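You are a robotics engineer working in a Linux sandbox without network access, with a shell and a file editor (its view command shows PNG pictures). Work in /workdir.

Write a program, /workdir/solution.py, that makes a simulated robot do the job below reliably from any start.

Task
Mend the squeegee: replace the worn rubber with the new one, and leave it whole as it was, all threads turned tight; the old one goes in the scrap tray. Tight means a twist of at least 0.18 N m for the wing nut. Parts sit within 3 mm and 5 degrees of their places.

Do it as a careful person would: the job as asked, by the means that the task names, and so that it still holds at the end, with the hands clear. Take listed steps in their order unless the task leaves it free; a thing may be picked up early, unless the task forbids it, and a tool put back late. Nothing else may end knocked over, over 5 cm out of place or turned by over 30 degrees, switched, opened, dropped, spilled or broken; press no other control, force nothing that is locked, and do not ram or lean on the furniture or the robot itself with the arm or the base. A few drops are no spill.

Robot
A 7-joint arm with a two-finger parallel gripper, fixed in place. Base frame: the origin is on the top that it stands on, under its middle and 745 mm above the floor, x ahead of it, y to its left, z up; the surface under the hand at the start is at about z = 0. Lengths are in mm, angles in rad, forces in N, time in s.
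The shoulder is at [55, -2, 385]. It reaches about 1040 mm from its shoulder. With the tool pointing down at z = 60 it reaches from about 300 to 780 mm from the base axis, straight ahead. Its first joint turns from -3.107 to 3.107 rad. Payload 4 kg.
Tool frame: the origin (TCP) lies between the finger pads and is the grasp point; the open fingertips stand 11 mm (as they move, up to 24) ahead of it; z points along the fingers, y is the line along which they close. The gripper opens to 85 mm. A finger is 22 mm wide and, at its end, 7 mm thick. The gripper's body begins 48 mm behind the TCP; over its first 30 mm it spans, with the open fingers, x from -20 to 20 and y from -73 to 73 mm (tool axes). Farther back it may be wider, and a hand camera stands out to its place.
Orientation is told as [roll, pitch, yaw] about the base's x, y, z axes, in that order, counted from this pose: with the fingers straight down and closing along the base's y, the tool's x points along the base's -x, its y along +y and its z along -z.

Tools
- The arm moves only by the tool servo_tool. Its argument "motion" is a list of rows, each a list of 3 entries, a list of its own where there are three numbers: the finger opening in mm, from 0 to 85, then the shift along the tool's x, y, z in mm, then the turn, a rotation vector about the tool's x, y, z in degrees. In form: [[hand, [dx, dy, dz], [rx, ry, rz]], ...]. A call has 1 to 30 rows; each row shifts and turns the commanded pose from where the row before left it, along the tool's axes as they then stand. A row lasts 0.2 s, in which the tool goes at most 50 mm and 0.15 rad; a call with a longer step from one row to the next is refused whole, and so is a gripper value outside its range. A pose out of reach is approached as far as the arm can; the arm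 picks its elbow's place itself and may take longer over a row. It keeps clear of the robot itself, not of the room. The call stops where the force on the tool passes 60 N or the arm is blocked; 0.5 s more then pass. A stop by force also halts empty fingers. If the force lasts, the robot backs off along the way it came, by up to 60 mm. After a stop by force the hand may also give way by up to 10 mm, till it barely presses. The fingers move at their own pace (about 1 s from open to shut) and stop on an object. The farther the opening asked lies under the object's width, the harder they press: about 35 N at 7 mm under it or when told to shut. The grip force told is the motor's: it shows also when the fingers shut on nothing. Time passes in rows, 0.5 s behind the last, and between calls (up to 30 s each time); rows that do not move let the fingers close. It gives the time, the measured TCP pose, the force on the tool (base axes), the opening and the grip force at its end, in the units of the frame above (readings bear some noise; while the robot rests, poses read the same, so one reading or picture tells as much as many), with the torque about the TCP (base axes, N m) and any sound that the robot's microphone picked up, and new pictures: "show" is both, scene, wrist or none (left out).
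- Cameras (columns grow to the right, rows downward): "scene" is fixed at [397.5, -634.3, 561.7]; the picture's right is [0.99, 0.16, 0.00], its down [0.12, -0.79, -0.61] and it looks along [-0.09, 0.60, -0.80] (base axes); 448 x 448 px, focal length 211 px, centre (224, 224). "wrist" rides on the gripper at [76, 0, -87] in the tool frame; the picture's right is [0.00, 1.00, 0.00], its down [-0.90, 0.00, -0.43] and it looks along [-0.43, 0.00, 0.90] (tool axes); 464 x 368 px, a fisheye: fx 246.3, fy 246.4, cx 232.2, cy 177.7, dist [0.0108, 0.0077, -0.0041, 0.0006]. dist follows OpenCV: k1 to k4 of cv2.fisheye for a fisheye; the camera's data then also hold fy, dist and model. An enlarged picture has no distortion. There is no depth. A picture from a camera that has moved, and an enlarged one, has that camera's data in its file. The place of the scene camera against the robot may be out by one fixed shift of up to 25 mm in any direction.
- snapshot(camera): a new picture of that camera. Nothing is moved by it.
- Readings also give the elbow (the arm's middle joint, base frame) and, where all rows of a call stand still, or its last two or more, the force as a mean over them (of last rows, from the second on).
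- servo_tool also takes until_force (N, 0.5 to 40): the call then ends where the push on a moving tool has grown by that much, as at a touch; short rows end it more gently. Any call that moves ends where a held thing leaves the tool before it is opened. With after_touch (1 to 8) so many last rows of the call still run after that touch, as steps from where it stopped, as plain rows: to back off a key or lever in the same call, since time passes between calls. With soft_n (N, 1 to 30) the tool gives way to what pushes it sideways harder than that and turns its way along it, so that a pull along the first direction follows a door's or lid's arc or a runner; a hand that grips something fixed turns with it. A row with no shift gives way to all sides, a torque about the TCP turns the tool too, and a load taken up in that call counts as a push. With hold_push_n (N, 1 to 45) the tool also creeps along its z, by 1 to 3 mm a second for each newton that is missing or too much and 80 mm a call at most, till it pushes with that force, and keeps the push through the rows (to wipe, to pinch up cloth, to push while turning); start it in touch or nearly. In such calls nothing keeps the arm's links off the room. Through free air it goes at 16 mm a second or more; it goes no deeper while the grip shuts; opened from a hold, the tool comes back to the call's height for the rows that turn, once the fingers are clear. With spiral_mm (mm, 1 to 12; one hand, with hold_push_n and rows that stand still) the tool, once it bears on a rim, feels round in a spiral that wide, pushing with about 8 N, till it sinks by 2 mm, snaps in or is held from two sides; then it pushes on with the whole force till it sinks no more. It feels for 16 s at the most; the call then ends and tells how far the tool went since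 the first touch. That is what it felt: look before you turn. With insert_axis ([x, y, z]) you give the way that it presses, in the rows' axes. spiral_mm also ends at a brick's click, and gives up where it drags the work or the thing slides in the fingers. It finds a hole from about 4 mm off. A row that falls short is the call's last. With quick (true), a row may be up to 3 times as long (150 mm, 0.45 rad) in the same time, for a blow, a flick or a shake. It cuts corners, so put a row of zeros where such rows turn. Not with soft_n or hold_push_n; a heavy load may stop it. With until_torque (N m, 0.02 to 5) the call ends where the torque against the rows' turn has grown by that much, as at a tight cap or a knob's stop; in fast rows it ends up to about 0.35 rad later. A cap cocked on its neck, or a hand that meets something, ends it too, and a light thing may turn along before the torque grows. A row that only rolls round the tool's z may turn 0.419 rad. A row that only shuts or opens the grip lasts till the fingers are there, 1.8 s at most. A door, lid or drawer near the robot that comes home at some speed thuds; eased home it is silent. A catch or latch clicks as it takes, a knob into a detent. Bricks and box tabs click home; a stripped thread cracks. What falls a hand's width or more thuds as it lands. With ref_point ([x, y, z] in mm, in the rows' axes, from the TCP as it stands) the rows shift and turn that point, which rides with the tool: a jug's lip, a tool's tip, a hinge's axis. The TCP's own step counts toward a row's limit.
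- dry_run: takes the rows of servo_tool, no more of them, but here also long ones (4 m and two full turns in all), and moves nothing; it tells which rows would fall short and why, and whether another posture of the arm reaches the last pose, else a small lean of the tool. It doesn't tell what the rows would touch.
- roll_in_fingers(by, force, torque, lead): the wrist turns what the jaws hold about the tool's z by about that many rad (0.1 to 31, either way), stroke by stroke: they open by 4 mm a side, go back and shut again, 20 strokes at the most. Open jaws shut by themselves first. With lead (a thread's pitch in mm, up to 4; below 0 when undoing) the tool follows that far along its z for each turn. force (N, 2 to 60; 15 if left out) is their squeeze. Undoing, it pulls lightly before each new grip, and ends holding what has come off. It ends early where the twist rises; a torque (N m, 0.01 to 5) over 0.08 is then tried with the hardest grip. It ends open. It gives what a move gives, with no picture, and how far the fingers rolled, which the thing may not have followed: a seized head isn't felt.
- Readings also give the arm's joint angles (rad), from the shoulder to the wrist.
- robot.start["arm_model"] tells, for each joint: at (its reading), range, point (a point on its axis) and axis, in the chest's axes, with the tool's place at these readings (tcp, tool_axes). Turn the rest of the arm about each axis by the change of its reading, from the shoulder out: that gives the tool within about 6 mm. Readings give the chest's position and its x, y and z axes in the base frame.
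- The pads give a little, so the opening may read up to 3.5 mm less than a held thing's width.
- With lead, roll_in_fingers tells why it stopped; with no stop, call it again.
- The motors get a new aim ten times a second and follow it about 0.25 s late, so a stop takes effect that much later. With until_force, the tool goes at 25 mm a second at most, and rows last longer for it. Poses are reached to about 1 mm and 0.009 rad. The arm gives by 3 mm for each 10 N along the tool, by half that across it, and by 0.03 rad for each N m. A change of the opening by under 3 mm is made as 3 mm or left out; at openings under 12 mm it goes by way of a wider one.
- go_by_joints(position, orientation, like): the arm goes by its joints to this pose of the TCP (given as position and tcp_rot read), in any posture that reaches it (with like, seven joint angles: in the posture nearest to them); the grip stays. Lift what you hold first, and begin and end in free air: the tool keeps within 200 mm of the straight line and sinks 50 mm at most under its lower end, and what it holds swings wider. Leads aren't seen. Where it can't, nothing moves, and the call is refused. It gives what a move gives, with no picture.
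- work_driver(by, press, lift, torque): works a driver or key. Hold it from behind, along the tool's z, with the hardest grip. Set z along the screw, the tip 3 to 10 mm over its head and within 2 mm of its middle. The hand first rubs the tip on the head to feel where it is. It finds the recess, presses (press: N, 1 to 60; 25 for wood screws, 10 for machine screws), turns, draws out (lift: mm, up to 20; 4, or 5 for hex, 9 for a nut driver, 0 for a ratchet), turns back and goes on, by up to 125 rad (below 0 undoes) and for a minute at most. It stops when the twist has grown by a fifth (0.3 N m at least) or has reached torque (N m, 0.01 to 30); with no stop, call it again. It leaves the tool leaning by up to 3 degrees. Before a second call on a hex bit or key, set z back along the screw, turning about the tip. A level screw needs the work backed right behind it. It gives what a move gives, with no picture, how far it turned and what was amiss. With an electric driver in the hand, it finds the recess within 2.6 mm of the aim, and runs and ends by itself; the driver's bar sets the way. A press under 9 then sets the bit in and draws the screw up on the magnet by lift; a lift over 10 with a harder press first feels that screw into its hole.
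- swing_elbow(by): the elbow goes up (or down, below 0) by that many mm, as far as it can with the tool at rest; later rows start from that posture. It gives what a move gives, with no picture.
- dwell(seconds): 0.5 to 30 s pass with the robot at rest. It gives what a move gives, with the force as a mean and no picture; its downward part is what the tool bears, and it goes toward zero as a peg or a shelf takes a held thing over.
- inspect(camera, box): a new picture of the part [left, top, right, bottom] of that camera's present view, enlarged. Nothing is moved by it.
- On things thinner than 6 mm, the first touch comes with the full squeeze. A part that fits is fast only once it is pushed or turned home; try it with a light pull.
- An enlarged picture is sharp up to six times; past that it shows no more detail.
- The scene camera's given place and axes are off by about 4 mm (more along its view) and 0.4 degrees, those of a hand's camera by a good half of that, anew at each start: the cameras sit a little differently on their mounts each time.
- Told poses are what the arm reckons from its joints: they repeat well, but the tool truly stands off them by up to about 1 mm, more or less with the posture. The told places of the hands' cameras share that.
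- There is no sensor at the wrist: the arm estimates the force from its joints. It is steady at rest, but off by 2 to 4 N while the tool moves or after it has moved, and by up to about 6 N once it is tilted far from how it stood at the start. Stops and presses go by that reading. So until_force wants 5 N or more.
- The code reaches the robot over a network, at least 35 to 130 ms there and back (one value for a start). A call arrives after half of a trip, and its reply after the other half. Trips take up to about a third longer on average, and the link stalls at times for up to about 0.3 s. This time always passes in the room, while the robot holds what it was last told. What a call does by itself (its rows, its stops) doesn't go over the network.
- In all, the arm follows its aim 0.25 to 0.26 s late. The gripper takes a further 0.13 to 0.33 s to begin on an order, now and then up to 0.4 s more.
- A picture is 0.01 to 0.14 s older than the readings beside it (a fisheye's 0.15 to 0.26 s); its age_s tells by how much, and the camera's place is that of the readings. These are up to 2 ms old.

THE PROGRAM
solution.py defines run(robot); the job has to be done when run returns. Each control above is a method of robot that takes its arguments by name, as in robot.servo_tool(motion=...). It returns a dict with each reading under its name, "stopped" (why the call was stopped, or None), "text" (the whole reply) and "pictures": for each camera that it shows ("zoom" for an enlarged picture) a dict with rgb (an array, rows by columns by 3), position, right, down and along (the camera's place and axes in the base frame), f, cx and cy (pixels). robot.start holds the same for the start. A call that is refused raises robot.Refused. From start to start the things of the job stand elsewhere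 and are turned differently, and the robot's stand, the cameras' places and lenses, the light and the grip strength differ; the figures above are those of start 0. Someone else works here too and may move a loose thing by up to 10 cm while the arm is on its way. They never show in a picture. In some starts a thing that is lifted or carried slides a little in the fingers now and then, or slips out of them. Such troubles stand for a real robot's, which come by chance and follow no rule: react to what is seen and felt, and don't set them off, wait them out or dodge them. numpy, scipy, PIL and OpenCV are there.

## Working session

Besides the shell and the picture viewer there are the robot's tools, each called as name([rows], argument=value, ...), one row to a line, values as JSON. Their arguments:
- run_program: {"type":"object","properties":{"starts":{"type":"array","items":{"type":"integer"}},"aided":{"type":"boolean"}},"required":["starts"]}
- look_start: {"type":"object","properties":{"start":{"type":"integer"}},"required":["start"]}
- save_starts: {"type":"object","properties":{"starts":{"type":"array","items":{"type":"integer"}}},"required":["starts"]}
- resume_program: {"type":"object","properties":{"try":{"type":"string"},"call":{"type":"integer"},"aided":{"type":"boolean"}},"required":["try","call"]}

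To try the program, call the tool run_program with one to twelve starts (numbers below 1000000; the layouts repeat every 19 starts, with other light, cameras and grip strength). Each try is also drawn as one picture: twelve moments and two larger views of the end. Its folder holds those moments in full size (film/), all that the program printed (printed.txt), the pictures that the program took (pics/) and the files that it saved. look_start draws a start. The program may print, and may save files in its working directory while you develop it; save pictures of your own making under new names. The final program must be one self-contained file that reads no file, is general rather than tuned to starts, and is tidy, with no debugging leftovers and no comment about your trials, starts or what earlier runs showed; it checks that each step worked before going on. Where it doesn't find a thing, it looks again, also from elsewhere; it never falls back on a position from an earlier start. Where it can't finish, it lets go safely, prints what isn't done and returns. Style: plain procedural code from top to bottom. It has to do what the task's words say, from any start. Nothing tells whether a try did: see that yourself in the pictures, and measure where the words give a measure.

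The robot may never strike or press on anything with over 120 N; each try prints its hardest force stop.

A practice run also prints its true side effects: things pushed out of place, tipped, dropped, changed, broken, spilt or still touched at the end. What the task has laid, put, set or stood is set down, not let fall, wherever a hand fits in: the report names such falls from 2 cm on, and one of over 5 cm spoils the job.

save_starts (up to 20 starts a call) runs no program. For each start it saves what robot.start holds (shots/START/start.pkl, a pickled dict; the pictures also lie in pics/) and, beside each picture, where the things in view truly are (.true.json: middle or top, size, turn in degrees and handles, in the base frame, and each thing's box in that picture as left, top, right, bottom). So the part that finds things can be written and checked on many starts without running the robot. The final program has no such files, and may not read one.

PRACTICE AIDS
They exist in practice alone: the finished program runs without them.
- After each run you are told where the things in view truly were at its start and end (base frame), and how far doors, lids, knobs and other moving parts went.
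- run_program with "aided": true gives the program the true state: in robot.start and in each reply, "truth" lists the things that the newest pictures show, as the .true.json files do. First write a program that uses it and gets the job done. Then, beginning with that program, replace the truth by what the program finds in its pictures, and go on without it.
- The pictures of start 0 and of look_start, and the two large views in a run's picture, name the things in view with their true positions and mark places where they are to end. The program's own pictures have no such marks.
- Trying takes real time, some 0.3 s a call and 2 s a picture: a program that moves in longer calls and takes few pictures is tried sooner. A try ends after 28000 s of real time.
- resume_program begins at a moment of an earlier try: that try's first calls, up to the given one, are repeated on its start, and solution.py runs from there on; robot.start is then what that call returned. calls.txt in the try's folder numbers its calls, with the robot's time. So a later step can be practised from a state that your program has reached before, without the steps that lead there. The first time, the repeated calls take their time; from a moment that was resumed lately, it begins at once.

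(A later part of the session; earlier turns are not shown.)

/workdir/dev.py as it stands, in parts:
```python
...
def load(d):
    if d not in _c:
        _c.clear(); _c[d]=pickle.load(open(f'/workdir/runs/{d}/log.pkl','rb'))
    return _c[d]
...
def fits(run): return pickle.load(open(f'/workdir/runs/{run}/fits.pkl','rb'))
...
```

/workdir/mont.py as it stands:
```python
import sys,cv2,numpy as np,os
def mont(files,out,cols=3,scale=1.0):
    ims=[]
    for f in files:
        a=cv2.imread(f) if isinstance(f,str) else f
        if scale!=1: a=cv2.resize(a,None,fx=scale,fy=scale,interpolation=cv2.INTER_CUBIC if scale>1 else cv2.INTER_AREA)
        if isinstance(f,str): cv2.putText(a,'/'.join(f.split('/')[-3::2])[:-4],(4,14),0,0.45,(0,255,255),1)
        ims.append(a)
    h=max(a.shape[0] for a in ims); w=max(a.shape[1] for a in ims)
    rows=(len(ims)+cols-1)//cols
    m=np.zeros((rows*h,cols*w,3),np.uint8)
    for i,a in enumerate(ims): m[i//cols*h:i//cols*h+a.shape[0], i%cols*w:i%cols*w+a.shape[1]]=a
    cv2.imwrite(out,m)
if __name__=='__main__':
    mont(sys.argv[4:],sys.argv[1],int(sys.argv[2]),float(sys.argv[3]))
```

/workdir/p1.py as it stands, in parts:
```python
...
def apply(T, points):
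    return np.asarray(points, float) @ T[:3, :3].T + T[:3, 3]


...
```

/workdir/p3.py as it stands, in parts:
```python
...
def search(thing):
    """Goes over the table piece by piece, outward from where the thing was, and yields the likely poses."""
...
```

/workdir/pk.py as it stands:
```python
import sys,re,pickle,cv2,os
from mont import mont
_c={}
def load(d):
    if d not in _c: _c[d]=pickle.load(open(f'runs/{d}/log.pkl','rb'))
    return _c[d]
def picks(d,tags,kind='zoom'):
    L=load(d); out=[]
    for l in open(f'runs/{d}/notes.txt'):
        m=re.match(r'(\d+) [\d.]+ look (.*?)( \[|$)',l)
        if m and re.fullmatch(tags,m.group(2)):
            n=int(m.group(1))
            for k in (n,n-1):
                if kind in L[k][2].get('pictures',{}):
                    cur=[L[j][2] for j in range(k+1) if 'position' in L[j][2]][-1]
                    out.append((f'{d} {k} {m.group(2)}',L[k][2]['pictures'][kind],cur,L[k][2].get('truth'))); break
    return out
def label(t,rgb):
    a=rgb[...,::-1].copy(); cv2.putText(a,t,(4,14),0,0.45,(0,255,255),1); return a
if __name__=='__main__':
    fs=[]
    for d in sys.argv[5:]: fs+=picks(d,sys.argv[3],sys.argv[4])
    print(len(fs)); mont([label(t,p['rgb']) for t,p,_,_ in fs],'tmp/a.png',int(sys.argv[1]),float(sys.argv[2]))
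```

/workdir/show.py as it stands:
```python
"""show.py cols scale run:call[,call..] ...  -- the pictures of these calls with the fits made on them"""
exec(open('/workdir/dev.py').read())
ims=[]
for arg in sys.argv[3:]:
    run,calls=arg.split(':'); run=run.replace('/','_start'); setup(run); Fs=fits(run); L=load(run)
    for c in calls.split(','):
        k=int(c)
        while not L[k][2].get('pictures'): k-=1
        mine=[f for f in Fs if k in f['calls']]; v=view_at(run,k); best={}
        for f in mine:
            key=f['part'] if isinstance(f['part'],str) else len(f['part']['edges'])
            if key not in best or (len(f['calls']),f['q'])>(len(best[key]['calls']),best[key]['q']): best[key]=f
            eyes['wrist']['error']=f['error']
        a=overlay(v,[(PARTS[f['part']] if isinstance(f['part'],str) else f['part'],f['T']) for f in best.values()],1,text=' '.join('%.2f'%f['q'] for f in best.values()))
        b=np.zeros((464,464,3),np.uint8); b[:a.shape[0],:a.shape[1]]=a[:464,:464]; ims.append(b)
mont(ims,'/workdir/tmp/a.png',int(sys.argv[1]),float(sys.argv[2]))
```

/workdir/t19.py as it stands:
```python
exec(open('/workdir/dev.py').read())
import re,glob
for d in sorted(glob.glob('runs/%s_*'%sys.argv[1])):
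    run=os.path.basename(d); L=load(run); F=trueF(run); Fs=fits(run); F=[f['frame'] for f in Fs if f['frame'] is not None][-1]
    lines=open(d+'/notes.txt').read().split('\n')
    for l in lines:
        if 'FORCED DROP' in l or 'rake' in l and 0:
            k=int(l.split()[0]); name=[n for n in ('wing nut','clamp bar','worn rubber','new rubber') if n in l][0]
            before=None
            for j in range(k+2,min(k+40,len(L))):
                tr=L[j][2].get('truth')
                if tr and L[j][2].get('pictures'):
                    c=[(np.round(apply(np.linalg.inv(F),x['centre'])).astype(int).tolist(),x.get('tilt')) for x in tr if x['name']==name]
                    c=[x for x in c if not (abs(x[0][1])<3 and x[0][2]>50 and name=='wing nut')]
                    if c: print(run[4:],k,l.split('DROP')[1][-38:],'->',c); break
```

run_program(starts=[114,115,116,117,122,123,132,209,210,211,217,220], aided=true)

```text
start 114: the program ran to its end; ended at 1705 s after 1349 calls; force stops 0; side effects: none; picture: runs/014_start114/film.png
truly, at the start (base frame, mm): new rubber middle [48.0, -285.0, 14.0], turned -118.0 degrees; clamp bar middle [360.0, -235.0, 39.0], turned 0.0 degrees; wing nut middle [285.0, -235.0, 54.0], turned 0.0 degrees; wing nut middle [360.0, -235.0, 54.0], turned 0.0 degrees; wing nut middle [435.0, -235.0, 54.0], turned 0.0 degrees; worn rubber middle [360.0, -246.0, 29.0], turned 0.0 degrees; scrap top [680.0, -235.0, 4.0], turned 0.0 degrees; squeegee handle middle [360.0, -200.0, 34.0], turned 0.0 degrees
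truly, at the end (base frame, mm): new rubber middle [48.0, -285.0, 14.0], turned -118.0 degrees; clamp bar middle [360.0, -234.0, 39.0], turned 0.0 degrees; wing nut middle [342.0, -278.0, 12.0], turned -144.0 degrees; wing nut middle [435.0, -235.0, 54.0], turned 0.0 degrees; worn rubber middle [360.0, -245.0, 29.0], turned 0.0 degrees; scrap top [680.0, -235.0, 4.0], turned 0.0 degrees; squeegee handle middle [360.0, -199.0, 34.0], turned 0.0 degrees; leaflet middle [380.0, 82.0, 133.0], turned 8.0 degrees; scrap tray middle [680.0, -235.0, 13.0], turned 0.0 degrees; wooden rest middle [-1.0, -192.0, 8.0], turned 7.0 degrees
Stopped, because dev limit. Not done: take off the wing nuts, take off the clamp bar, put the worn rubber in the tray, fit the new rubber, fit the clamp bar, screw the wing nuts tight, check the squeegee.

start 115: the program ran to its end; ended at 1715 s after 1295 calls; force stops 0; side effects: none; picture: runs/014_start115/film.png
truly, at the start (base frame, mm): new rubber middle [179.0, 306.0, 21.0], turned 1.0 degrees; clamp bar middle [460.0, 215.0, 39.0], turned 0.0 degrees; wing nut middle [385.0, 215.0, 54.0], turned 0.0 degrees; wing nut middle [460.0, 215.0, 54.0], turned 0.0 degrees; wing nut middle [535.0, 215.0, 54.0], turned 0.0 degrees; worn rubber middle [460.0, 204.0, 29.0], turned 0.0 degrees; scrap top [780.0, 215.0, 4.0], turned 0.0 degrees; wooden rest middle [179.0, 306.0, 8.0], turned 1.0 degrees; squeegee handle middle [460.0, 250.0, 34.0], turned 0.0 degrees; leaflet middle [543.0, 459.0, 133.0], turned -2.0 degrees
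truly, at the end (base frame, mm): new rubber middle [179.0, 306.0, 21.0], turned 1.0 degrees; clamp bar middle [460.0, 216.0, 39.0], turned 0.0 degrees; wing nut middle [422.0, 170.0, 13.0], turned 89.0 degrees; wing nut middle [496.0, 157.0, 9.0], turned 41.0 degrees; wing nut middle [535.0, 216.0, 54.0], turned 0.0 degrees; worn rubber middle [460.0, 205.0, 29.0], turned 0.0 degrees; scrap top [780.0, 215.0, 4.0], turned 0.0 degrees; squeegee handle middle [460.0, 251.0, 34.0], turned 0.0 degrees; leaflet middle [543.0, 459.0, 133.0], turned -2.0 degrees; scrap tray middle [780.0, 215.0, 13.0], turned 0.0 degrees; wooden rest middle [179.0, 306.0, 8.0], turned 1.0 degrees
Stopped, because dev limit. Not done: take off the wing nuts, take off the clamp bar, put the worn rubber in the tray, fit the new rubber, fit the clamp bar, screw the wing nuts tight, check the squeegee.

start 116: the program ran to its end; ended at 1704 s after 1350 calls; force stops 3, the hardest at 75 N; side effects: none; picture: runs/014_start116/film.png
truly, at the start (base frame, mm): new rubber middle [200.0, 301.0, 14.0], turned 91.0 degrees; clamp bar middle [360.0, 215.0, 39.0], turned 0.0 degrees; wing nut middle [285.0, 215.0, 54.0], turned 0.0 degrees; wing nut middle [360.0, 215.0, 54.0], turned 0.0 degrees; wing nut middle [435.0, 215.0, 54.0], turned 0.0 degrees; worn rubber middle [360.0, 204.0, 29.0], turned 0.0 degrees; scrap top [680.0, 215.0, 4.0], turned 0.0 degrees
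truly, at the end (base frame, mm): new rubber middle [200.0, 301.0, 14.0], turned 91.0 degrees; clamp bar middle [359.0, 216.0, 39.0], turned 0.0 degrees; wing nut middle [369.0, 167.0, 11.0], turned -38.0 degrees; wing nut middle [359.0, 216.0, 54.0], turned -80.0 degrees; wing nut middle [434.0, 216.0, 54.0], turned 1.0 degrees; worn rubber middle [359.0, 205.0, 28.0], turned 0.0 degrees; scrap top [680.0, 215.0, 4.0], turned 0.0 degrees; scrap tray middle [680.0, 215.0, 13.0], turned 0.0 degrees; squeegee handle middle [359.0, 251.0, 34.0], turned 0.0 degrees; leaflet middle [481.0, 485.0, 133.0], turned 6.0 degrees
Stopped, because dev limit. Not done: take off the wing nuts, take off the clamp bar, put the worn rubber in the tray, fit the new rubber, fit the clamp bar, screw the wing nuts tight, check the squeegee.

start 117: the program ran to its end; ended at 1703 s after 1175 calls; force stops 0; side effects: none; picture: runs/014_start117/film.png
truly, at the start (base frame, mm): new rubber middle [318.0, -381.0, 5.0], turned -173.0 degrees; clamp bar middle [460.0, -135.0, 39.0], turned 0.0 degrees; wing nut middle [385.0, -135.0, 54.0], turned 0.0 degrees; wing nut middle [460.0, -135.0, 54.0], turned 0.0 degrees; wing nut middle [535.0, -135.0, 54.0], turned 0.0 degrees; worn rubber middle [460.0, -146.0, 29.0], turned 0.0 degrees; scrap top [780.0, -135.0, 4.0], turned 0.0 degrees; leaflet middle [379.0, 186.0, 133.0], turned -3.0 degrees; squeegee handle middle [460.0, -100.0, 34.0], turned 0.0 degrees
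truly, at the end (base frame, mm): 
Stopped, because dev limit. Not done: take off the wing nuts, take off the clamp bar, put the worn rubber in the tray, fit the new rubber, fit the clamp bar, screw the wing nuts tight, check the squeegee.

start 122: the program ran to its end; ended at 1703 s after 1197 calls; force stops 0; side effects: none; picture: runs/014_start122/film.png
truly, at the start (base frame, mm): new rubber middle [828.0, 259.0, 21.0], turned -160.0 degrees; clamp bar middle [490.0, 235.0, 39.0], turned -180.0 degrees; wing nut middle [565.0, 235.0, 54.0], turned -180.0 degrees; wing nut middle [490.0, 235.0, 54.0], turned -180.0 degrees; wing nut middle [415.0, 235.0, 54.0], turned -180.0 degrees; worn rubber middle [490.0, 246.0, 29.0], turned -180.0 degrees; scrap top [170.0, 235.0, 4.0], turned 180.0 degrees; squeegee handle middle [490.0, 200.0, 34.0], turned -180.0 degrees; scrap tray middle [170.0, 235.0, 13.0], turned 180.0 degrees
truly, at the end (base frame, mm): new rubber middle [828.0, 259.0, 21.0], turned -160.0 degrees; clamp bar middle [490.0, 235.0, 39.0], turned -180.0 degrees; wing nut middle [449.0, 282.0, 11.0], turned 114.0 degrees; wing nut middle [490.0, 235.0, 54.0], turned -179.0 degrees; wing nut middle [415.0, 235.0, 54.0], turned -179.0 degrees; worn rubber middle [490.0, 246.0, 29.0], turned -180.0 degrees; scrap top [170.0, 235.0, 4.0], turned 180.0 degrees; squeegee handle middle [490.0, 199.0, 34.0], turned -180.0 degrees; scrap tray middle [170.0, 235.0, 13.0], turned 180.0 degrees; wooden rest middle [828.0, 259.0, 8.0], turned -160.0 degrees; leaflet middle [538.0, -99.0, 133.0], turned -176.0 degrees
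Stopped, because dev limit. Not done: take off the wing nuts, take off the clamp bar, put the worn rubber in the tray, fit the new rubber, fit the clamp bar, screw the wing nuts tight, check the squeegee.

start 123: the program ran to its end; ended at 1781 s after 1285 calls; force stops 0; side effects: none; picture: runs/014_start123/film.png
truly, at the start (base frame, mm): new rubber middle [187.0, -309.0, 21.0], turned -10.0 degrees; clamp bar middle [410.0, -185.0, 39.0], turned 0.0 degrees; wing nut middle [335.0, -185.0, 54.0], turned 0.0 degrees; wing nut middle [410.0, -185.0, 54.0], turned 0.0 degrees; wing nut middle [485.0, -185.0, 54.0], turned 0.0 degrees; worn rubber middle [410.0, -196.0, 29.0], turned 0.0 degrees; scrap top [730.0, -185.0, 4.0], turned 0.0 degrees; squeegee handle middle [410.0, -150.0, 34.0], turned 0.0 degrees; leaflet middle [447.0, 101.0, 133.0], turned 4.0 degrees; scrap tray middle [730.0, -185.0, 13.0], turned 0.0 degrees
truly, at the end (base frame, mm): new rubber middle [187.0, -309.0, 21.0], turned -10.0 degrees; clamp bar middle [410.0, -185.0, 39.0], turned 0.0 degrees; wing nut middle [418.0, -235.0, 5.0], turned -107.0 degrees; wing nut middle [394.0, -245.0, 6.0], turned 46.0 degrees; wing nut middle [499.0, -183.0, 54.0], turned 67.0 degrees; worn rubber middle [410.0, -195.0, 29.0], turned 0.0 degrees; scrap top [730.0, -185.0, 4.0], turned 0.0 degrees; squeegee handle middle [410.0, -149.0, 34.0], turned 0.0 degrees; leaflet middle [447.0, 101.0, 133.0], turned 4.0 degrees; scrap tray middle [730.0, -185.0, 13.0], turned 0.0 degrees; wooden rest middle [187.0, -309.0, 8.0], turned -10.0 degrees
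Stopped, because dev limit. Not done: take off the wing nuts, take off the clamp bar, put the worn rubber in the tray, fit the new rubber, fit the clamp bar, screw the wing nuts tight, check the squeegee.

start 132: the program ran to its end; ended at 1704 s after 1331 calls; force stops 0; side effects: none; picture: runs/014_start132/film.png
truly, at the start (base frame, mm): new rubber middle [223.0, -245.0, 7.0], turned -133.0 degrees; clamp bar middle [456.0, 124.0, 39.0], turned 45.0 degrees; wing nut middle [403.0, 71.0, 54.0], turned 45.0 degrees; wing nut middle [456.0, 124.0, 54.0], turned 45.0 degrees; wing nut middle [509.0, 177.0, 54.0], turned 45.0 degrees; worn rubber middle [464.0, 116.0, 29.0], turned 45.0 degrees; scrap top [682.0, 350.0, 4.0], turned 45.0 degrees; leaflet middle [325.0, 374.0, 133.0], turned 44.0 degrees; squeegee handle middle [431.0, 149.0, 34.0], turned 45.0 degrees; scrap tray middle [682.0, 350.0, 13.0], turned 45.0 degrees
truly, at the end (base frame, mm): new rubber middle [223.0, -245.0, 7.0], turned -133.0 degrees; clamp bar middle [456.0, 123.0, 39.0], turned 45.0 degrees; wing nut middle [540.0, 147.0, 6.0], turned 33.0 degrees; wing nut middle [600.0, 120.0, 9.0], turned 45.0 degrees; wing nut middle [509.0, 176.0, 54.0], turned 45.0 degrees; worn rubber middle [464.0, 115.0, 29.0], turned 45.0 degrees; scrap top [682.0, 350.0, 4.0], turned 45.0 degrees; squeegee handle middle [431.0, 148.0, 34.0], turned 45.0 degrees; scrap tray middle [682.0, 350.0, 13.0], turned 45.0 degrees; leaflet middle [325.0, 374.0, 133.0], turned 44.0 degrees
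Stopped, because dev limit. Not done: take off the wing nuts, take off the clamp bar, put the worn rubber in the tray, fit the new rubber, fit the clamp bar, screw the wing nuts tight, check the squeegee.

start 209: the program ran to its end; ended at 1029 s after 623 calls; force stops 0; side effects: none; picture: runs/014_start209/film.png
truly, at the start (base frame, mm): new rubber middle [48.0, -285.0, 14.0], turned -118.0 degrees; clamp bar middle [360.0, -235.0, 39.0], turned 0.0 degrees; wing nut middle [285.0, -235.0, 54.0], turned 0.0 degrees; wing nut middle [360.0, -235.0, 54.0], turned 0.0 degrees; wing nut middle [435.0, -235.0, 54.0], turned 0.0 degrees; worn rubber middle [360.0, -246.0, 29.0], turned 0.0 degrees; scrap top [680.0, -235.0, 4.0], turned 0.0 degrees; squeegee handle middle [360.0, -200.0, 34.0], turned 0.0 degrees; wooden rest middle [-1.0, -192.0, 8.0], turned 7.0 degrees
truly, at the end (base frame, mm): new rubber middle [48.0, -285.0, 14.0], turned -118.0 degrees; clamp bar middle [456.0, -409.0, 6.0], turned 0.0 degrees; wing nut middle [405.0, -340.0, 9.0], turned 30.0 degrees; worn rubber middle [423.0, -272.0, 18.0], turned 178.0 degrees; scrap top [683.0, -234.0, 4.0], turned 0.0 degrees
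The squeegee is mended.

start 210: the program ran to its end; ended at 1709 s after 1253 calls; force stops 1, the hardest at 65 N; side effects: none; picture: runs/014_start210/film.png
truly, at the start (base frame, mm): new rubber middle [179.0, 306.0, 21.0], turned 1.0 degrees; clamp bar middle [460.0, 215.0, 39.0], turned 0.0 degrees; wing nut middle [385.0, 215.0, 54.0], turned 0.0 degrees; wing nut middle [460.0, 215.0, 54.0], turned 0.0 degrees; wing nut middle [535.0, 215.0, 54.0], turned 0.0 degrees; worn rubber middle [460.0, 204.0, 29.0], turned 0.0 degrees; scrap top [780.0, 215.0, 4.0], turned 0.0 degrees; squeegee handle middle [460.0, 250.0, 34.0], turned 0.0 degrees; wooden rest middle [179.0, 306.0, 8.0], turned 1.0 degrees; leaflet middle [543.0, 459.0, 133.0], turned -2.0 degrees
truly, at the end (base frame, mm): new rubber middle [179.0, 306.0, 21.0], turned 1.0 degrees; clamp bar middle [555.0, 41.0, 6.0], turned 0.0 degrees; wing nut middle [504.0, 110.0, 9.0], turned 89.0 degrees; wing nut middle [558.0, 109.0, 9.0], turned 90.0 degrees; wing nut middle [534.0, 229.0, 40.0], turned -95.0 degrees; worn rubber middle [785.0, 219.0, 9.0], turned 0.0 degrees; scrap top [784.0, 216.0, 4.0], turned 0.0 degrees; scrap tray middle [784.0, 216.0, 13.0], turned 0.0 degrees; leaflet middle [543.0, 459.0, 133.0], turned -2.0 degrees; squeegee handle middle [459.0, 244.0, 38.0], turned -1.0 degrees
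Stopped, because dev limit. Not done: take off the wing nuts, take off the clamp bar, put the worn rubber in the tray, fit the new rubber, fit the clamp bar, screw the wing nuts tight, check the squeegee.

start 211: the program ran to its end; ended at 1415 s after 868 calls; force stops 0; side effects: none; picture: runs/014_start211/film.png
truly, at the start (base frame, mm): new rubber middle [200.0, 301.0, 14.0], turned 91.0 degrees; clamp bar middle [360.0, 215.0, 39.0], turned 0.0 degrees; wing nut middle [285.0, 215.0, 54.0], turned 0.0 degrees; wing nut middle [360.0, 215.0, 54.0], turned 0.0 degrees; worn rubber middle [360.0, 204.0, 29.0], turned 0.0 degrees; scrap top [680.0, 215.0, 4.0], turned 0.0 degrees; leaflet middle [481.0, 485.0, 133.0], turned 6.0 degrees; squeegee handle middle [360.0, 250.0, 34.0], turned 0.0 degrees; wooden rest middle [40.0, 194.0, 8.0], turned 0.0 degrees
truly, at the end (base frame, mm): new rubber middle [316.0, 196.0, 47.0], turned 170.0 degrees; clamp bar middle [456.0, 40.0, 6.0], turned 1.0 degrees; wing nut middle [409.0, 66.0, 10.0], turned 77.0 degrees; wing nut middle [460.0, 109.0, 9.0], turned 90.0 degrees; wing nut middle [517.0, 110.0, 9.0], turned 90.0 degrees; worn rubber middle [686.0, 218.0, 9.0], turned 0.0 degrees; scrap top [684.0, 217.0, 4.0], turned 0.0 degrees; scrap tray middle [684.0, 217.0, 13.0], turned 0.0 degrees
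The squeegee is mended.

start 217: the program ran to its end; ended at 1006 s after 560 calls; force stops 0; side effects: none; picture: runs/014_start217/film.png
truly, at the start (base frame, mm): new rubber middle [828.0, 259.0, 21.0], turned -160.0 degrees; clamp bar middle [490.0, 235.0, 39.0], turned 180.0 degrees; wing nut middle [565.0, 235.0, 54.0], turned 180.0 degrees; wing nut middle [490.0, 235.0, 54.0], turned 180.0 degrees; wing nut middle [415.0, 235.0, 54.0], turned 180.0 degrees; worn rubber middle [490.0, 246.0, 29.0], turned 180.0 degrees; scrap top [170.0, 235.0, 4.0], turned 180.0 degrees; leaflet middle [538.0, -99.0, 133.0], turned -176.0 degrees; squeegee handle middle [490.0, 199.0, 34.0], turned 180.0 degrees
truly, at the end (base frame, mm): new rubber middle [828.0, 259.0, 21.0], turned -160.0 degrees; clamp bar middle [395.0, 409.0, 6.0], turned 179.0 degrees; wing nut middle [446.0, 338.0, 9.0], turned -60.0 degrees; wing nut middle [392.0, 339.0, 9.0], turned -60.0 degrees; wing nut middle [335.0, 338.0, 9.0], turned -60.0 degrees; worn rubber middle [430.0, 243.0, 49.0], turned 179.0 degrees; scrap top [176.0, 234.0, 4.0], turned 180.0 degrees; scrap tray middle [176.0, 234.0, 13.0], turned 180.0 degrees
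The squeegee is mended.

start 220: the program ran to its end; ended at 960 s after 578 calls; force stops 0; side effects: none; picture: runs/014_start220/film.png
truly, at the start (base frame, mm): new rubber middle [386.0, 207.0, 5.0], turned 76.0 degrees; clamp bar middle [285.0, 360.0, 39.0], turned 90.0 degrees; wing nut middle [285.0, 285.0, 54.0], turned 90.0 degrees; wing nut middle [285.0, 360.0, 54.0], turned 90.0 degrees; wing nut middle [285.0, 435.0, 54.0], turned 90.0 degrees; worn rubber middle [296.0, 360.0, 29.0], turned 90.0 degrees; scrap top [285.0, 680.0, 4.0], turned 90.0 degrees; squeegee handle middle [249.0, 360.0, 34.0], turned 90.0 degrees; leaflet middle [-7.0, 455.0, 133.0], turned 70.0 degrees; scrap tray middle [285.0, 680.0, 13.0], turned 90.0 degrees
truly, at the end (base frame, mm): new rubber middle [386.0, 207.0, 5.0], turned 76.0 degrees; clamp bar middle [459.0, 456.0, 6.0], turned 90.0 degrees; wing nut middle [389.0, 404.0, 9.0], turned 120.0 degrees; worn rubber middle [322.0, 431.0, 18.0], turned 92.0 degrees; scrap top [283.0, 681.0, 4.0], turned 90.0 degrees; wooden rest middle [314.0, 52.0, 8.0], turned 98.0 degrees
The squeegee is mended.
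```

```bash
cd /workdir; python3 tr.py 014 130 | cut -c1-420
```

```text
== 014_start114
133 ok 52; 183 nut <21.6 -36.7 58.7 y-75.3 t0.3> lost S [-0,0,45 y180 t0] [-0,1,45 y0 t0] [75,0,45 y-0 t0] FAILED stray 567
810 ok 49; 860 ok 4; 876 ok 5; 892 ok 78; 958 ok 125; 1060 ok 5; 1076 ok 52; 1126 nut <-23.4 -46.6 64.4 y63.6 t0.2> lost S [75,0,45 y0 t0] ...
== 014_start115
129 ok 51; 179 ok 51; 223 ok 87; 301 nut <-35.7 -44.2 64.6 y-91.0 t0.3> lost S [-0,0,45 y180 t0] [-0,1,45 y0 t0] [75,0,45 y-0 t0] U U FAILED stray 1004
1266 nut <36.3 -61.1 58.7 y-138.2 t0.4> lost [36,-58,-0 y41 t0] take ...
== 014_start116
132 ok 102; 214 ok 63; 284 ok 60; 330 ok 41; 374 ok 49; 418 ok 54; 468 ok 4; 484 ok 55; 534 ok 44; 578 ok 53; 628 nut <42.6 -48.4 65.0 y-52.9 t0.1> lost [36,-48,0 y147 t0] MISS [36,-48,0 y-33 t0] MISS [37,-49,2 y-33 t1] [36,-48,0 y147 t0] MISS [36,-48,0 y-33 t0] MISS [36,-48,0 y147 t0] MISS [36,-48,-0 y-33 t0] take [44,-105,-0 y60 t0] ok 197
788 nut <-2.8 -48.6 58.1 y48.8 t0.7> lost S [-0,-0,45 y0 t0] [74,-1,45 y0 t0] ...
== 014_start117
129 ok 48; 173 ok 71; 238 ok 55; 288 ok 56; 338 ok 49; 388 ok 50; 432 ok 50; 482 ok 45; 526 ok 45; 570 ok 50; 620 ok 89; 715 ok 5; 731 ok 4; 747 ok 79; 808 ok 68; 867 nut <25.3 -43.7 58.9 y-123.3 t0.3> lost [43,-34,0 y12 t0] MISS [43,-34,0 y-168 t0] MISS [43,-34,0 y-168 t0] MISS [43,-34,0 y-168 t0] MISS [43,-34,0 y12 t0] MISS [43,-34,0 y-168 t0] [43,-35,2 y13 t2] MISS [43,-34,0 y12 t0] MISS [43,-34,0 y12 t0] MISS [43
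1159 nut <17.5 -54.1 65.4 y-0.7 t0.2> lost ...
== 014_start122
131 ok 45; 175 nut <29.7 -38.8 59.0 y-130.0 t0.1> lost S [48,-46,10 y42 t115] MISS [48,-46,10 y42 t115] [48,-45,10 y42 t115] take S [26,-114,9 y-10 t99] [25,-114,9 y-10 t99] take [91,-105,0 y81 t0] ok 170
305 ok 72; 370 ok 5; 386 ok 56; 436 ok 4; 452 ok 54; 508 ok 63; 573 ok 106; 661 ok 45; 705 ok 5; 721 ok 46; 765 ok 81; 836 ok 5; 852 ok 44; 896 ok 64; 961 nut <43.4 -42.2 58.1 y57.9 t0.3> lost S [56,-43,11 y28 t114] MISS [54,-40,10 y74 t115] [54,-39,10 y74 t114] take S [36,-112,10 y-34 t114] [37,-111,10 y-35 t115] take U [106,-104,0 y-93 t0] ok 196
1106 ok 5; 1122 ok 56; 1178 nut <40.1 -42.5 64.9 y115.7 t0.1> lost S ...
== 014_start123
134 ok 50; 187 nut <-16.4 -44.7 60.0 y-112.2 t0.6> lost S [0,0,45 y180 t0] [75,0,45 y-180 t0] FAILED stray 769
979 nut <-26.2 -47.4 59.5 y58.4 t0.3> lost S [-22,-77,8 y-98 t99] MISS [-22,-77,8 y-98 t99] MISS U [-22,-77,8 y-98 t99] MISS [-20,-74,8 y-100 t99] MISS [-18,-71,7 y-103 t99] [-17,-71,8 y-103 t99] MISS [-15,-70,9 y-102 t99] MISS [-15,-69,8 y-102 t99] [-15,-70,8 y-102 t99] MISS [-14,-70,8 y-102 t99] take lost S [-1,-47,11 y72 t116] [-0,-48,12 y73 t117] MISS FAILED stray 363
== 014_start132
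137 ok 121; 233 ok 48; 277 ok 95; 365 ok 76; 430 nut <47.6 -37.3 64.4 y-81.5 t0.2> lost S [74,-0,45 y-0 t0] [-1,0,45 y180 t0] FAILED stray 814
1287 ok 49; == 014_start209
329 ok 46; 383 ok 123; 490 ok 87; 577 worn <61.2 -0.8 57.8 y-7.3 t0.1> lost S FAILED the worn rubber can't be found
== 014_start210
1127 ok 63; 1187 ok 64; == 014_start211
330 ok 48; 384 ok 60; 447 ok 60; 510 ok 68; 579 ok 55; 640 ok 64; 697 ok 74; 757 ok 86; 820 new <-46.3 3.6 58.9 y-10.0 t0.1> lost S FAILED the new rubber can't be found
== 014_start217
330 ok 61; 393 worn <49.6 0.5 57.4 y-3.8 t0.3> lost S [52,-20,22 y-0 t39] take [-89,-171,7 y0 t4] take [317,15,4 y-1 t0] ok 149
508 worn <61.3 6.6 58.3 y-1.5 t0.3> lost S [94,-21,66 y-6 t103 WRONG] FAILED the worn rubber can't be found
== 014_start220
362 ok 59; 532 worn <73.0 1.5 59.2 y-5.1 t0.1> lost S FAILED the worn rubber can't be found
```

```bash
cd /workdir && python3 t19.py 014 | grep -E "start114 (183|1126)|start115 301|start116 (628|788)|start117 (867|1159)|start122 1178|start123|start132 430|start209 577|start211 820|start217 508|start220 532|start210" | cut -c1-150; grep -n "passed\|60 N\|blocked" runs/014_start116/notes.txt runs/014_start210/notes.txt | cut -c1-260; grep -n "LOST\|SEARCH\|park_\|transfer\|TRY\|take" runs/014_start210/notes.txt | cut -c1-200 | head -30
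```

```text
start114 183 wing nut <21.6 -36.7 58.7 y-75.3 t0.3> -> [([23, -45, 18], 95)]
start114 1126 wing nut <-23.4 -46.6 64.4 y63.6 t0.2> -> [([14, -30, 9], 0), ([-18, -44, 12], 44)]
start115 301 ing nut <-35.7 -44.2 64.6 y-91.0 t0.3> -> [([-38, -46, 13], 55)]
start116 628 wing nut <42.6 -48.4 65.0 y-52.9 t0.1> -> [([36, -47, 9], 0)]
start116 788  wing nut <-2.8 -48.6 58.1 y48.8 t0.7> -> [([9, -47, 11], 54)]
start117 867 ing nut <25.3 -43.7 58.9 y-123.3 t0.3> -> [([44, -35, 9], 0)]
start122 1178 wing nut <40.1 -42.5 64.9 y115.7 t0.1> -> [([40, -48, 11], 37)]
start123 134 wing nut <-24.7 -39.5 59.0 y23.4 t0.5> -> [([-7, -66, 9], 0)]
start123 187 ng nut <-16.4 -44.7 60.0 y-112.2 t0.6> -> [([-21, -46, 13], 56)]
start123 979 wing nut <-26.2 -47.4 59.5 y58.4 t0.3> -> [([-20, -46, 13], 54), ([-31, -77, 6], 98)]
start132 430 wing nut <47.6 -37.3 64.4 y-81.5 t0.2> -> [([49, -44, 17], 93)]
start209 577 orn rubber <61.2 -0.8 57.8 y-7.3 t0.1> -> [([63, -37, 18], 147)]
start210 1127  worn rubber <72.0 5.9 58.3 y3.9 t0.3> -> [([80, -23, 35], 50)]
start210 1187 orn rubber <74.6 -2.4 59.9 y-8.1 t0.3> -> [([198, 3, 28], 10)]
start211 820 ew rubber <-46.3 3.6 58.9 y-10.0 t0.1> -> [([-45, -20, 47], 92)]
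start217 508 worn rubber <61.3 6.6 58.3 y-1.5 t0.3> -> [([60, -9, 49], 90)]
start220 532 worn rubber <73.0 1.5 59.2 y-5.1 t0.1> -> [([72, -38, 18], 33)]
runs/014_start116/notes.txt:246:677 988       STOP row 1: the force on the tool passed its limit at 60 N (the readings are from after the stop) () p [387.4, 168.3, 58.9] F [1.8, -2.6, 0.1] Tz 0.06 w 43.5 j [0.8, 0.8, 0.2, 2.2, -0.2, 0.1, 0.6]
runs/014_start116/notes.txt:265:743 1071       STOP row 1: the force on the tool passed its limit at 60 N (the readings are from after the stop) () p [387.1, 167.5, 58.9] F [0.5, -2.8, 2.6] Tz 0.11 w 42.9 j [0.8, 0.8, 0.2, 2.2, -0.3, 0.1, 0.7]
runs/014_start116/notes.txt:320:1098 1448       STOP row 2: the force on the tool passed its limit at 75 N (the readings are from after the stop) () p [353.4, 264.9, 76.6] F [-0.7, -2.7, -0.8] Tz 0.05 w 85.1 j [0.7, 0.8, -0.1, 2.3, -0.5, -0.1, -0.2]
runs/014_start210/notes.txt:102:312 617       STOP row 7: the force on the tool passed its limit at 65 N (the readings are from after the stop) () p [532.5, 210.4, 78.6] F [-1.7, -2.2, 0.3] Tz -0.2 w 4.9 j [0.1, 0.9, -0.3, 1.9, 0.5, 0.2, 0.5]
14:44 67 > park_nut a wing nut
18:64 94   take a wing nut = True ([-0.21, -0.01, 35.6] lean 0.0 roll -0.59 p [385.0, 214.3, 80.6] F [-1.1, -0.7, 0.9] Tz -0.02 w 3.5 j [0.5, 0.8, -0.2, 2.1, 0.4, 0.3, -0.9])
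41:122 233 park_nut = True
42:122 233 > park_nut a wing nut
46:142 260   take a wing nut = True ([-0.98, -0.59, 36.1] lean 0.0 roll -0.5 p [461.0, 214.5, 81.0] F [0.9, -0.9, -0.1] Tz 0.09 w 3.5 j [0.4, 0.8, -0.1, 1.8, 0.2, 0.5, -0.7])
69:200 402 park_nut = True
70:200 402 > park_nut a wing nut
74:220 430   take a wing nut = True ([0.33, -0.53, 35.8] lean 0.0 roll -0.43 p [535.0, 213.5, 81.0] F [0.4, 1.1, -1.0] Tz 0.03 w 3.5 j [0.4, 0.9, -0.1, 1.6, 0.1, 0.6, -0.5])
94:286 582  SEARCH a wing nut <75.2 1.0 51.4 y-65.3 t0.1>
99:309 615   take a wing nut = True ([-0.47, 13.0, 1.8] lean 2.02 roll 1.14 p [537.2, 218.7, 69.3] F [-31.3, -3.0, 19.2] Tz -0.1 w 5.6 j [0.2, 1.0, -0.4, 1.5, 0.5, 0.8, 0.8])
107:333 639  SEARCH a wing nut <67.7 1.2 67.1 y73.6 t108.2>
212:1079 1467 park_nut = False
216:1088 1478 > transfer the clamp bar (<96.0 -174.0 0.0 y0.0 t0.0>)
218:1099 1493  take the clamp bar = True ([-0.62, -0.01, 26.23] lean 0.01 roll -0.48 p [460.4, 211.2, 65.8] F [-0.6, 0.4, -1.9] Tz 0.09 w 24.5 j [0.8, 0.9, 0.5, 1.9, -0.7, 0.5, 0.1])
223:1108 1509 transfer = True
226:1125 1527 take the worn rubber = True ([0.04, -11.38, 22.61] lean 0.0 roll -0.51 p [460.3, 200.7, 54.5] F [-0.2, 0.0, -1.5] Tz 0.15 w 48.3 j [0.8, 0.9, 0.5, 1.8, -0.6, 0.6, 0.0])
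229:1130 1535 LOST the worn rubber <72.9 4.9 33.0 y4.0 t0.0>
231:1136 1542 > transfer the worn rubber (<321.7 15.3 4.0 y0.2 t0.0> <321.7 -6.7 4.0 y-179.8 t0.0>)
233:1153 1568  take the worn rubber = True ([-31.38, -10.36, 23.96] lean 0.08 roll 0.27 p [508.8, 170.9, 44.0] F [0.0, -1.6, -1.7] Tz 0.14 w 47.9 j [-0.4, 1.2, -0.3, 1.8, -1.2, 0.6, 1.5])
237:1162 1587 transfer = True
240:1174 1598 TRY ok 63
242:1185 1612 take the worn rubber = True ([-3.61, -10.59, 23.5] lean 0.17 roll -0.32 p [778.5, 216.6, 28.8] F [-1.9, 0.3, 0.7] Tz -0.03 w 48.3 j [0.4, 1.4, 0.5, 0.6, -0.5, 1.0, -0.2])
244:1190 1622 LOST the worn rubber <74.6 -2.4 33.0 y-8.1 t0.0>
246:1196 1629 > transfer the worn rubber (<322.6 16.2 4.0 y-0.3 t0.0> <322.4 -5.8 4.0 y179.7 t0.0>)
248:1202 1635  SEARCH the worn rubber <74.6 -2.4 33.0 y-8.1 t0.0>
251:1216 1656  take the worn rubber = True ([-2.79, -11.28, 24.03] lean 0.16 roll -0.26 p [657.7, 212.9, 49.0] F [-0.7, 0.1, -1.4] Tz -0.02 w 48.3 j [0.5, 1.2, 0.5, 1.1, -0.5, 1.0, 0.0])
255:1225 1673 transfer = True
258:1237 1686 TRY ok 64
260:1248 1699 take the worn rubber = True ([-3.37, -10.62, 24.6] lean 0.16 roll -0.32 p [781.0, 217.3, 28.9] F [0.3, -0.3, -0.2] Tz 0.08 w 47.9 j [0.4, 1.4, 0.5, 0.6, -0.5, 1.1, -0.2])
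```

```bash
cd /workdir && sed -n 84,108p runs/014_start210/notes.txt | cut -c1-250; python3 - <<'EOF'
exec(open('/workdir/dev.py').read())
L=load('014_start210')
for k in range(272,282):
    n,kw,r=L[k]; print(k,n,len(kw.get('motion',[])),r.get('position'),r.get('contact_force'),r.get('grip_width'),r.get('stopped'))
print([j for j in range(275,335) if L[j][2].get('pictures')])
EOF
```

```text
248 513   stroke [534.57, 213.53, 85.82] = None p [534.8, 213.9, 85.4] F [0.1, 2.1, -0.7] Tz -0.11 w 3.5 j [0.0, 1.1, -0.8, 1.6, 0.9, 0.9, 0.9]
251 522   stroke [534.57, 213.53, 86.32] = None p [534.6, 213.7, 85.7] F [0.3, 2.2, -0.3] Tz -0.07 w 3.5 j [-0.0, 1.1, -0.8, 1.6, 0.9, 0.9, 0.9]
254 530   stroke [534.57, 213.53, 86.82] = None p [535.1, 213.5, 86.4] F [1.7, 0.1, -1.8] Tz -0.01 w 3.5 j [-0.0, 1.1, -0.8, 1.6, 0.9, 0.9, 0.9]
257 539   stroke [534.57, 213.53, 87.32] = None p [534.2, 213.5, 87.8] F [1.9, 0.1, -1.3] Tz -0.13 w 3.5 j [0.0, 1.0, -0.7, 1.6, 0.9, 0.9, 0.9]
260 548   stroke [534.57, 213.53, 87.82] = None p [534.4, 213.7, 88.1] F [-0.4, 3.6, -0.6] Tz -0.15 w 3.5 j [0.1, 1.0, -0.6, 1.6, 0.8, 0.8, 1.0]
263 558   stroke [534.57, 213.53, 88.32] = None p [534.9, 214.0, 89.5] F [0.8, 1.2, -0.4] Tz -0.02 w 3.5 j [0.1, 1.0, -0.6, 1.6, 0.7, 0.8, 1.0]
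265 558       STOP row 6: the held thing left the tool () p [545.5, 213.1, 93.3] F [-0.7, 0.0, -0.9] Tz -0.05 w 0.0 j [0.1, 1.0, -0.6, 1.5, 0.7, 0.8, 1.1]
266 562   comes_off = False p [535.0, 214.5, 89.6] F [0.3, 0.7, -1.0] Tz 0.04 w 0.0 j [0.1, 1.0, -0.6, 1.6, 0.7, 0.8, 1.0]
268 565  unscrew a wing nut = False
286 582  study a wing nut = (0.27 <36.9 -29.2 57.0 y-170.8 t18.1>) err [-61.2, -37.3, 15.8] yaw -80 tilt 118
286 582  SEARCH a wing nut <75.2 1.0 51.4 y-65.3 t0.1>
289 587  candidate <90.3 2.9 57.2 y88.8 t117.5>
295 593  study a wing nut = (0.81 <89.5 4.3 54.9 y88.2 t115.6>) err [0.6, -1.9, 0.9] yaw -1 tilt 118
298 598  bare_place 156.25 = <165.0 -108.0 0.0 y0.0 t0.0>
304 605  study a wing nut = (0.85 <89.2 4.4 55.3 y88.2 t115.7>) err [0.3, -1.8, 1.3] yaw -1 tilt 118
309 615   take a wing nut = True ([-0.47, 13.0, 1.8] lean 2.02 roll 1.14 p [537.2, 218.7, 69.3] F [-31.3, -3.0, 19.2] Tz -0.1 w 5.6 j [0.2, 1.0, -0.4, 1.5, 0.5, 0.8, 0.8])
311 617  pick_up_nut a wing nut = True
311 617  > stand_nut a wing nut <165.0 -108.0 0.0 y0.0 t0.0>
312 617       STOP row 7: the force on the tool passed its limit at 65 N (the readings are from after the stop) () p [532.5, 210.4, 78.6] F [-1.7, -2.2, 0.3] Tz -0.2 w 4.9 j [0.1, 0.9, -0.3, 1.9, 0.5, 0.2, 0.5]
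312 619   go_to <154.2 -114.4 57.7 y30.0 t118.1> = False p [532.5, 210.4, 78.6] F [-1.7, -2.2, 0.3] Tz -0.2 w 4.9 j [0.1, 0.9, -0.3, 1.9, 0.5, 0.2, 0.5]
313 619      STOP row 3: touch () p [532.3, 210.4, 78.6] F [-2.3, -1.6, -0.6] Tz -0.17 w 4.9 j [0.1, 0.9, -0.3, 1.9, 0.5, 0.2, 0.5]
315 622  stand_nut = None
333 639  study a wing nut = (0.32 <96.6 30.4 65.1 y23.5 t109.8>) err [20.6, -5.1, 17.0] yaw -68 tilt 81
333 639  SEARCH a wing nut <67.7 1.2 67.1 y73.6 t108.2>
336 643  candidate <93.9 39.3 38.5 y2.8 t120.8>
272 servo_tool 2 [534.6, 215.1, 127.3] [-1.2, -0.2, -1.2] 85.0 None
273 dwell 0 [535.3, 214.4, 128.0] [-0.9, -0.5, -1.2] 85.0 None
274 inspect 0 None None None None
275 servo_tool 14 [537.1, 157.0, 133.0] [0.6, 1.5, -1.5] 85.0 None
276 dwell 0 [536.1, 157.2, 132.8] [0.6, 0.9, -1.7] 85.0 None
277 inspect 0 None None None None
278 servo_tool 2 [522.6, 202.7, 132.0] [-0.1, 1.0, -0.4] 85.0 None
279 dwell 0 [522.9, 202.7, 132.4] [-0.3, 1.1, -0.4] 85.0 None
280 inspect 0 None None None None
281 servo_tool 4 [510.1, 136.8, 133.8] [-0.8, 0.4, -1.0] 85.0 None
[277, 280, 283, 286, 289, 292, 295, 298, 301, 304, 318, 321, 324, 327, 330, 333]
```

```bash
cd /workdir && cat > t22.py <<'EOF'
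exec(open('/workdir/dev.py').read())
import glob,re
for f in sorted(glob.glob('runs/0*_start*/notes.txt')):
    lines=open(f).read().split('\n'); run=f.split('/')[1]
    for i,l in enumerate(lines):
        if 'left the tool' in l and not any('FORCED' in x for x in lines[i:i+3]):
            tk=[x for x in lines[:i] if ' take ' in x][-1:]
            if not tk: continue
            k0=int(tk[0].split()[0]); k=int(l.split()[0]); name=re.search(r'take (a|the) (\w+ \w+)',tk[0])[2]
            L=load(run); Fs=fits(run); F=[x['frame'] for x in Fs if x.get('frame') is not None][-1]
            p0=apply(np.linalg.inv(F),L[k0][2]['position']); p=apply(np.linalg.inv(F),L[k][2]['position'])
            print(run,name,'calls',k-k0,'dt %.0f'%(L[k][2]['clock']-L[k0][2]['clock']),'from',p0.round(),'to',p.round(),re.search(r'row \d+',l)[0],'of',len(L[k][1]['motion']))
EOF
python3 t22.py
```

```text
009_start1 wing nut calls 9 dt 22 from [-74.   2.  87.] to [ -2. -63. 104.] row 5 of 10
009_start10 wing nut calls 20 dt 80 from [-76.   1.  81.] to [-85.  10.  84.] row 12 of 12
009_start10 wing nut calls 20 dt 80 from [-76.   1.  81.] to [-85.  10.  84.] row 12 of 12
009_start2 worn rubber calls 41 dt 64 from [ -1. -11.  47.] to [-170.   29.   41.] row 1 of 1
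009_start2 new rubber calls 7 dt 23 from [ -90. -235.   25.] to [ -88. -212.  429.] row 30 of 30
009_start2 wing nut calls 21 dt 66 from [  98. -108.   37.] to [-2. 12. 90.] row 8 of 8
009_start2 wing nut calls 21 dt 66 from [  98. -108.   37.] to [-2. 12. 90.] row 8 of 8
009_start2 wing nut calls 13 dt 38 from [-1.  1. 85.] to [ 44. -43. 104.] row 3 of 9
009_start4 wing nut calls 15 dt 60 from [-76.  -0.  82.] to [-85.  16.  83.] row 6 of 8
009_start4 wing nut calls 15 dt 60 from [-76.  -0.  82.] to [-85.  16.  83.] row 6 of 8
009_start4 wing nut calls 9 dt 38 from [74. -1. 80.] to [70. 17. 83.] row 5 of 8
009_start4 wing nut calls 9 dt 38 from [74. -1. 80.] to [70. 17. 83.] row 5 of 8
009_start4 wing nut calls 17 dt 58 from [74. -1. 85.] to [74. -2. 87.] row 5 of 8
009_start4 wing nut calls 17 dt 58 from [74. -1. 85.] to [74. -2. 87.] row 5 of 8
009_start4 wing nut calls 11 dt 31 from [-77.   0.  85.] to [ -9. -60. 103.] row 5 of 10
009_start4 wing nut calls 1 dt 2 from [  38. -172.   37.] to [  38. -171.   85.] row 7 of 8
011_start11 wing nut calls 59 dt 149 from [ 154. -106.   36.] to [75. -2. 87.] row 1 of 1
011_start2 worn rubber calls 41 dt 66 from [ -1. -11.  47.] to [-168.   41.   41.] row 1 of 1
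011_start2 new rubber calls 7 dt 10 from [-169.   42.   34.] to [-46. -11.  80.] row 4 of 29
011_start8 wing nut calls 1 dt 2 from [ 156. -105.   36.] to [ 156. -105.   75.] row 6 of 8
011_start8 wing nut calls 1 dt 2 from [ 155. -106.   36.] to [ 155. -106.   75.] row 6 of 8
012_start19 worn rubber calls 1 dt 2 from [  2. -12.  47.] to [  1. -12.  81.] row 5 of 5
012_start19 worn rubber calls 1 dt 1 from [  1. -11.  47.] to [  1. -12.  76.] row 5 of 5
012_start19 worn rubber calls 7 dt 13 from [  1. -11.  47.] to [321.   2.  41.] row 18 of 29
012_start19 clamp bar calls 1 dt 2 from [  83. -153.   26.] to [  83. -152.   82.] row 8 of 8
012_start21 wing nut calls 2 dt 3 from [-59.  -2.  81.] to [ 20. -80. 101.] row 7 of 10
012_start22 clamp bar calls 1 dt 2 from [ 106. -179.   25.] to [ 106. -179.   85.] row 8 of 8
012_start27 wing nut calls 20 dt 29 from [ 40. -12.  69.] to [ 38. -45.  52.] row 3 of 11
013_start220 wing nut calls 46 dt 119 from [-75.  -0.  81.] to [ 10. -70. 101.] row 6 of 10
013_start220 wing nut calls 3 dt 3 from [  64. -110.   25.] to [  64. -110.   58.] row 1 of 15
013_start220 clamp bar calls 1 dt 2 from [ 27. -80.  25.] to [ 27. -80.  76.] row 7 of 8
014_start123 wing nut calls 2 dt 2 from [-25. -70.  31.] to [-25. -71.  44.] row 3 of 4
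014_start210 wing nut calls 45 dt 130 from [75.  0. 81.] to [86. -0. 93.] row 6 of 7
014_start220 clamp bar calls 1 dt 2 from [-1.  0. 58.] to [-1.  0. 84.] row 4 of 4
014_start220 worn rubber calls 1 dt 1 from [316.   2.  26.] to [316.   2.  61.] row 5 of 7
014_start220 worn rubber calls 1 dt 2 from [319.   1.  28.] to [318.   1.  74.] row 6 of 7
```

```bash
cd /workdir && for x in "209 577" "220 532" "211 820" "217 508"; do set -- $x; grep -A9 "^$2 .*FORCED" runs/014_start$1/notes.txt | grep -v "tray\|transfer\|LOST" | cut -c1-130; done
```

```text
577 947 FORCED DROP the worn rubber <61.2 -0.8 57.8 y-7.3 t0.1>
598 971  study the worn rubber = (0.3 <62.9 -25.2 20.1 y-1.9 t33.9>) err [-0.8, 0.6, -0.3] yaw 0 tilt 147
598 971  SEARCH the worn rubber <61.2 -0.7 33.0 y-7.3 t0.0>
622 1025 TRY FAILED the worn rubber can't be found
532 875 FORCED DROP the worn rubber <73.0 1.5 59.2 y-5.1 t0.1>
553 898  study the worn rubber = (0.23 <70.6 -28.6 19.9 y1.6 t14.5>) err [2.6, -0.8, 3.5] yaw -0 tilt 33
553 898  SEARCH the worn rubber <73.0 1.5 33.0 y-5.1 t0.0>
577 957 TRY FAILED the worn rubber can't be found
820 1336 FORCED DROP the new rubber <-46.3 3.6 58.9 y-10.0 t0.1>
826 1346 bare_place -90 = <18.0 -246.0 0.0 y-0.0 t0.0>
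832 1358 measure_squeegee model = None (0.69 [360.96, 215.5] -0.02)
838 1367  study the new rubber = (0.06 <-56.4 -27.9 24.0 y-9.4 t0.0>) err [-13.3, -19.3, -18.5] yaw 1 tilt 92
838 1367  SEARCH the new rubber <-48.1 -5.1 33.0 y-9.9 t0.0>
841 1372  candidate <-40.1 -18.1 64.4 y-11.4 t88.6>
847 1378  study the new rubber = (0.19 <-6.9 -31.7 65.9 y-0.8 t85.5>) err [38.7, -17.6, 8.3] yaw 9 tilt 92
847 1378  candidate <-40.7 -5.9 33.7 y-14.4 t84.9>
508 923 FORCED DROP the worn rubber <61.3 6.6 58.3 y-1.5 t0.3>
523 942  study the worn rubber = (0.21 <4.6 -3.2 34.8 y-179.4 t5.5>) err [56.2, -16.5, -9.6] yaw 1 tilt 90
523 942  SEARCH the worn rubber <60.3 2.8 33.0 y-1.0 t0.0>
526 947  candidate <60.9 -4.4 63.4 y-0.6 t92.5>
538 963  study the worn rubber = (0.54 <94.2 -20.8 65.8 y-6.3 t102.7>) err [-33.1, 14.2, 5.0] yaw -5 tilt 90
538 963  candidate <61.4 -6.2 52.1 y-1.0 t36.3>
544 969  study the worn rubber = (0.36 <55.3 -14.4 51.6 y178.5 t31.7>) err [4.7, -6.0, 0.7] yaw -1 tilt 90
```

```bash
cd /workdir && python3 show.py 4 0.62 014/209:595,598,601 014/220:550,553 014/217:526,535,538
```

```text
(no output)
```

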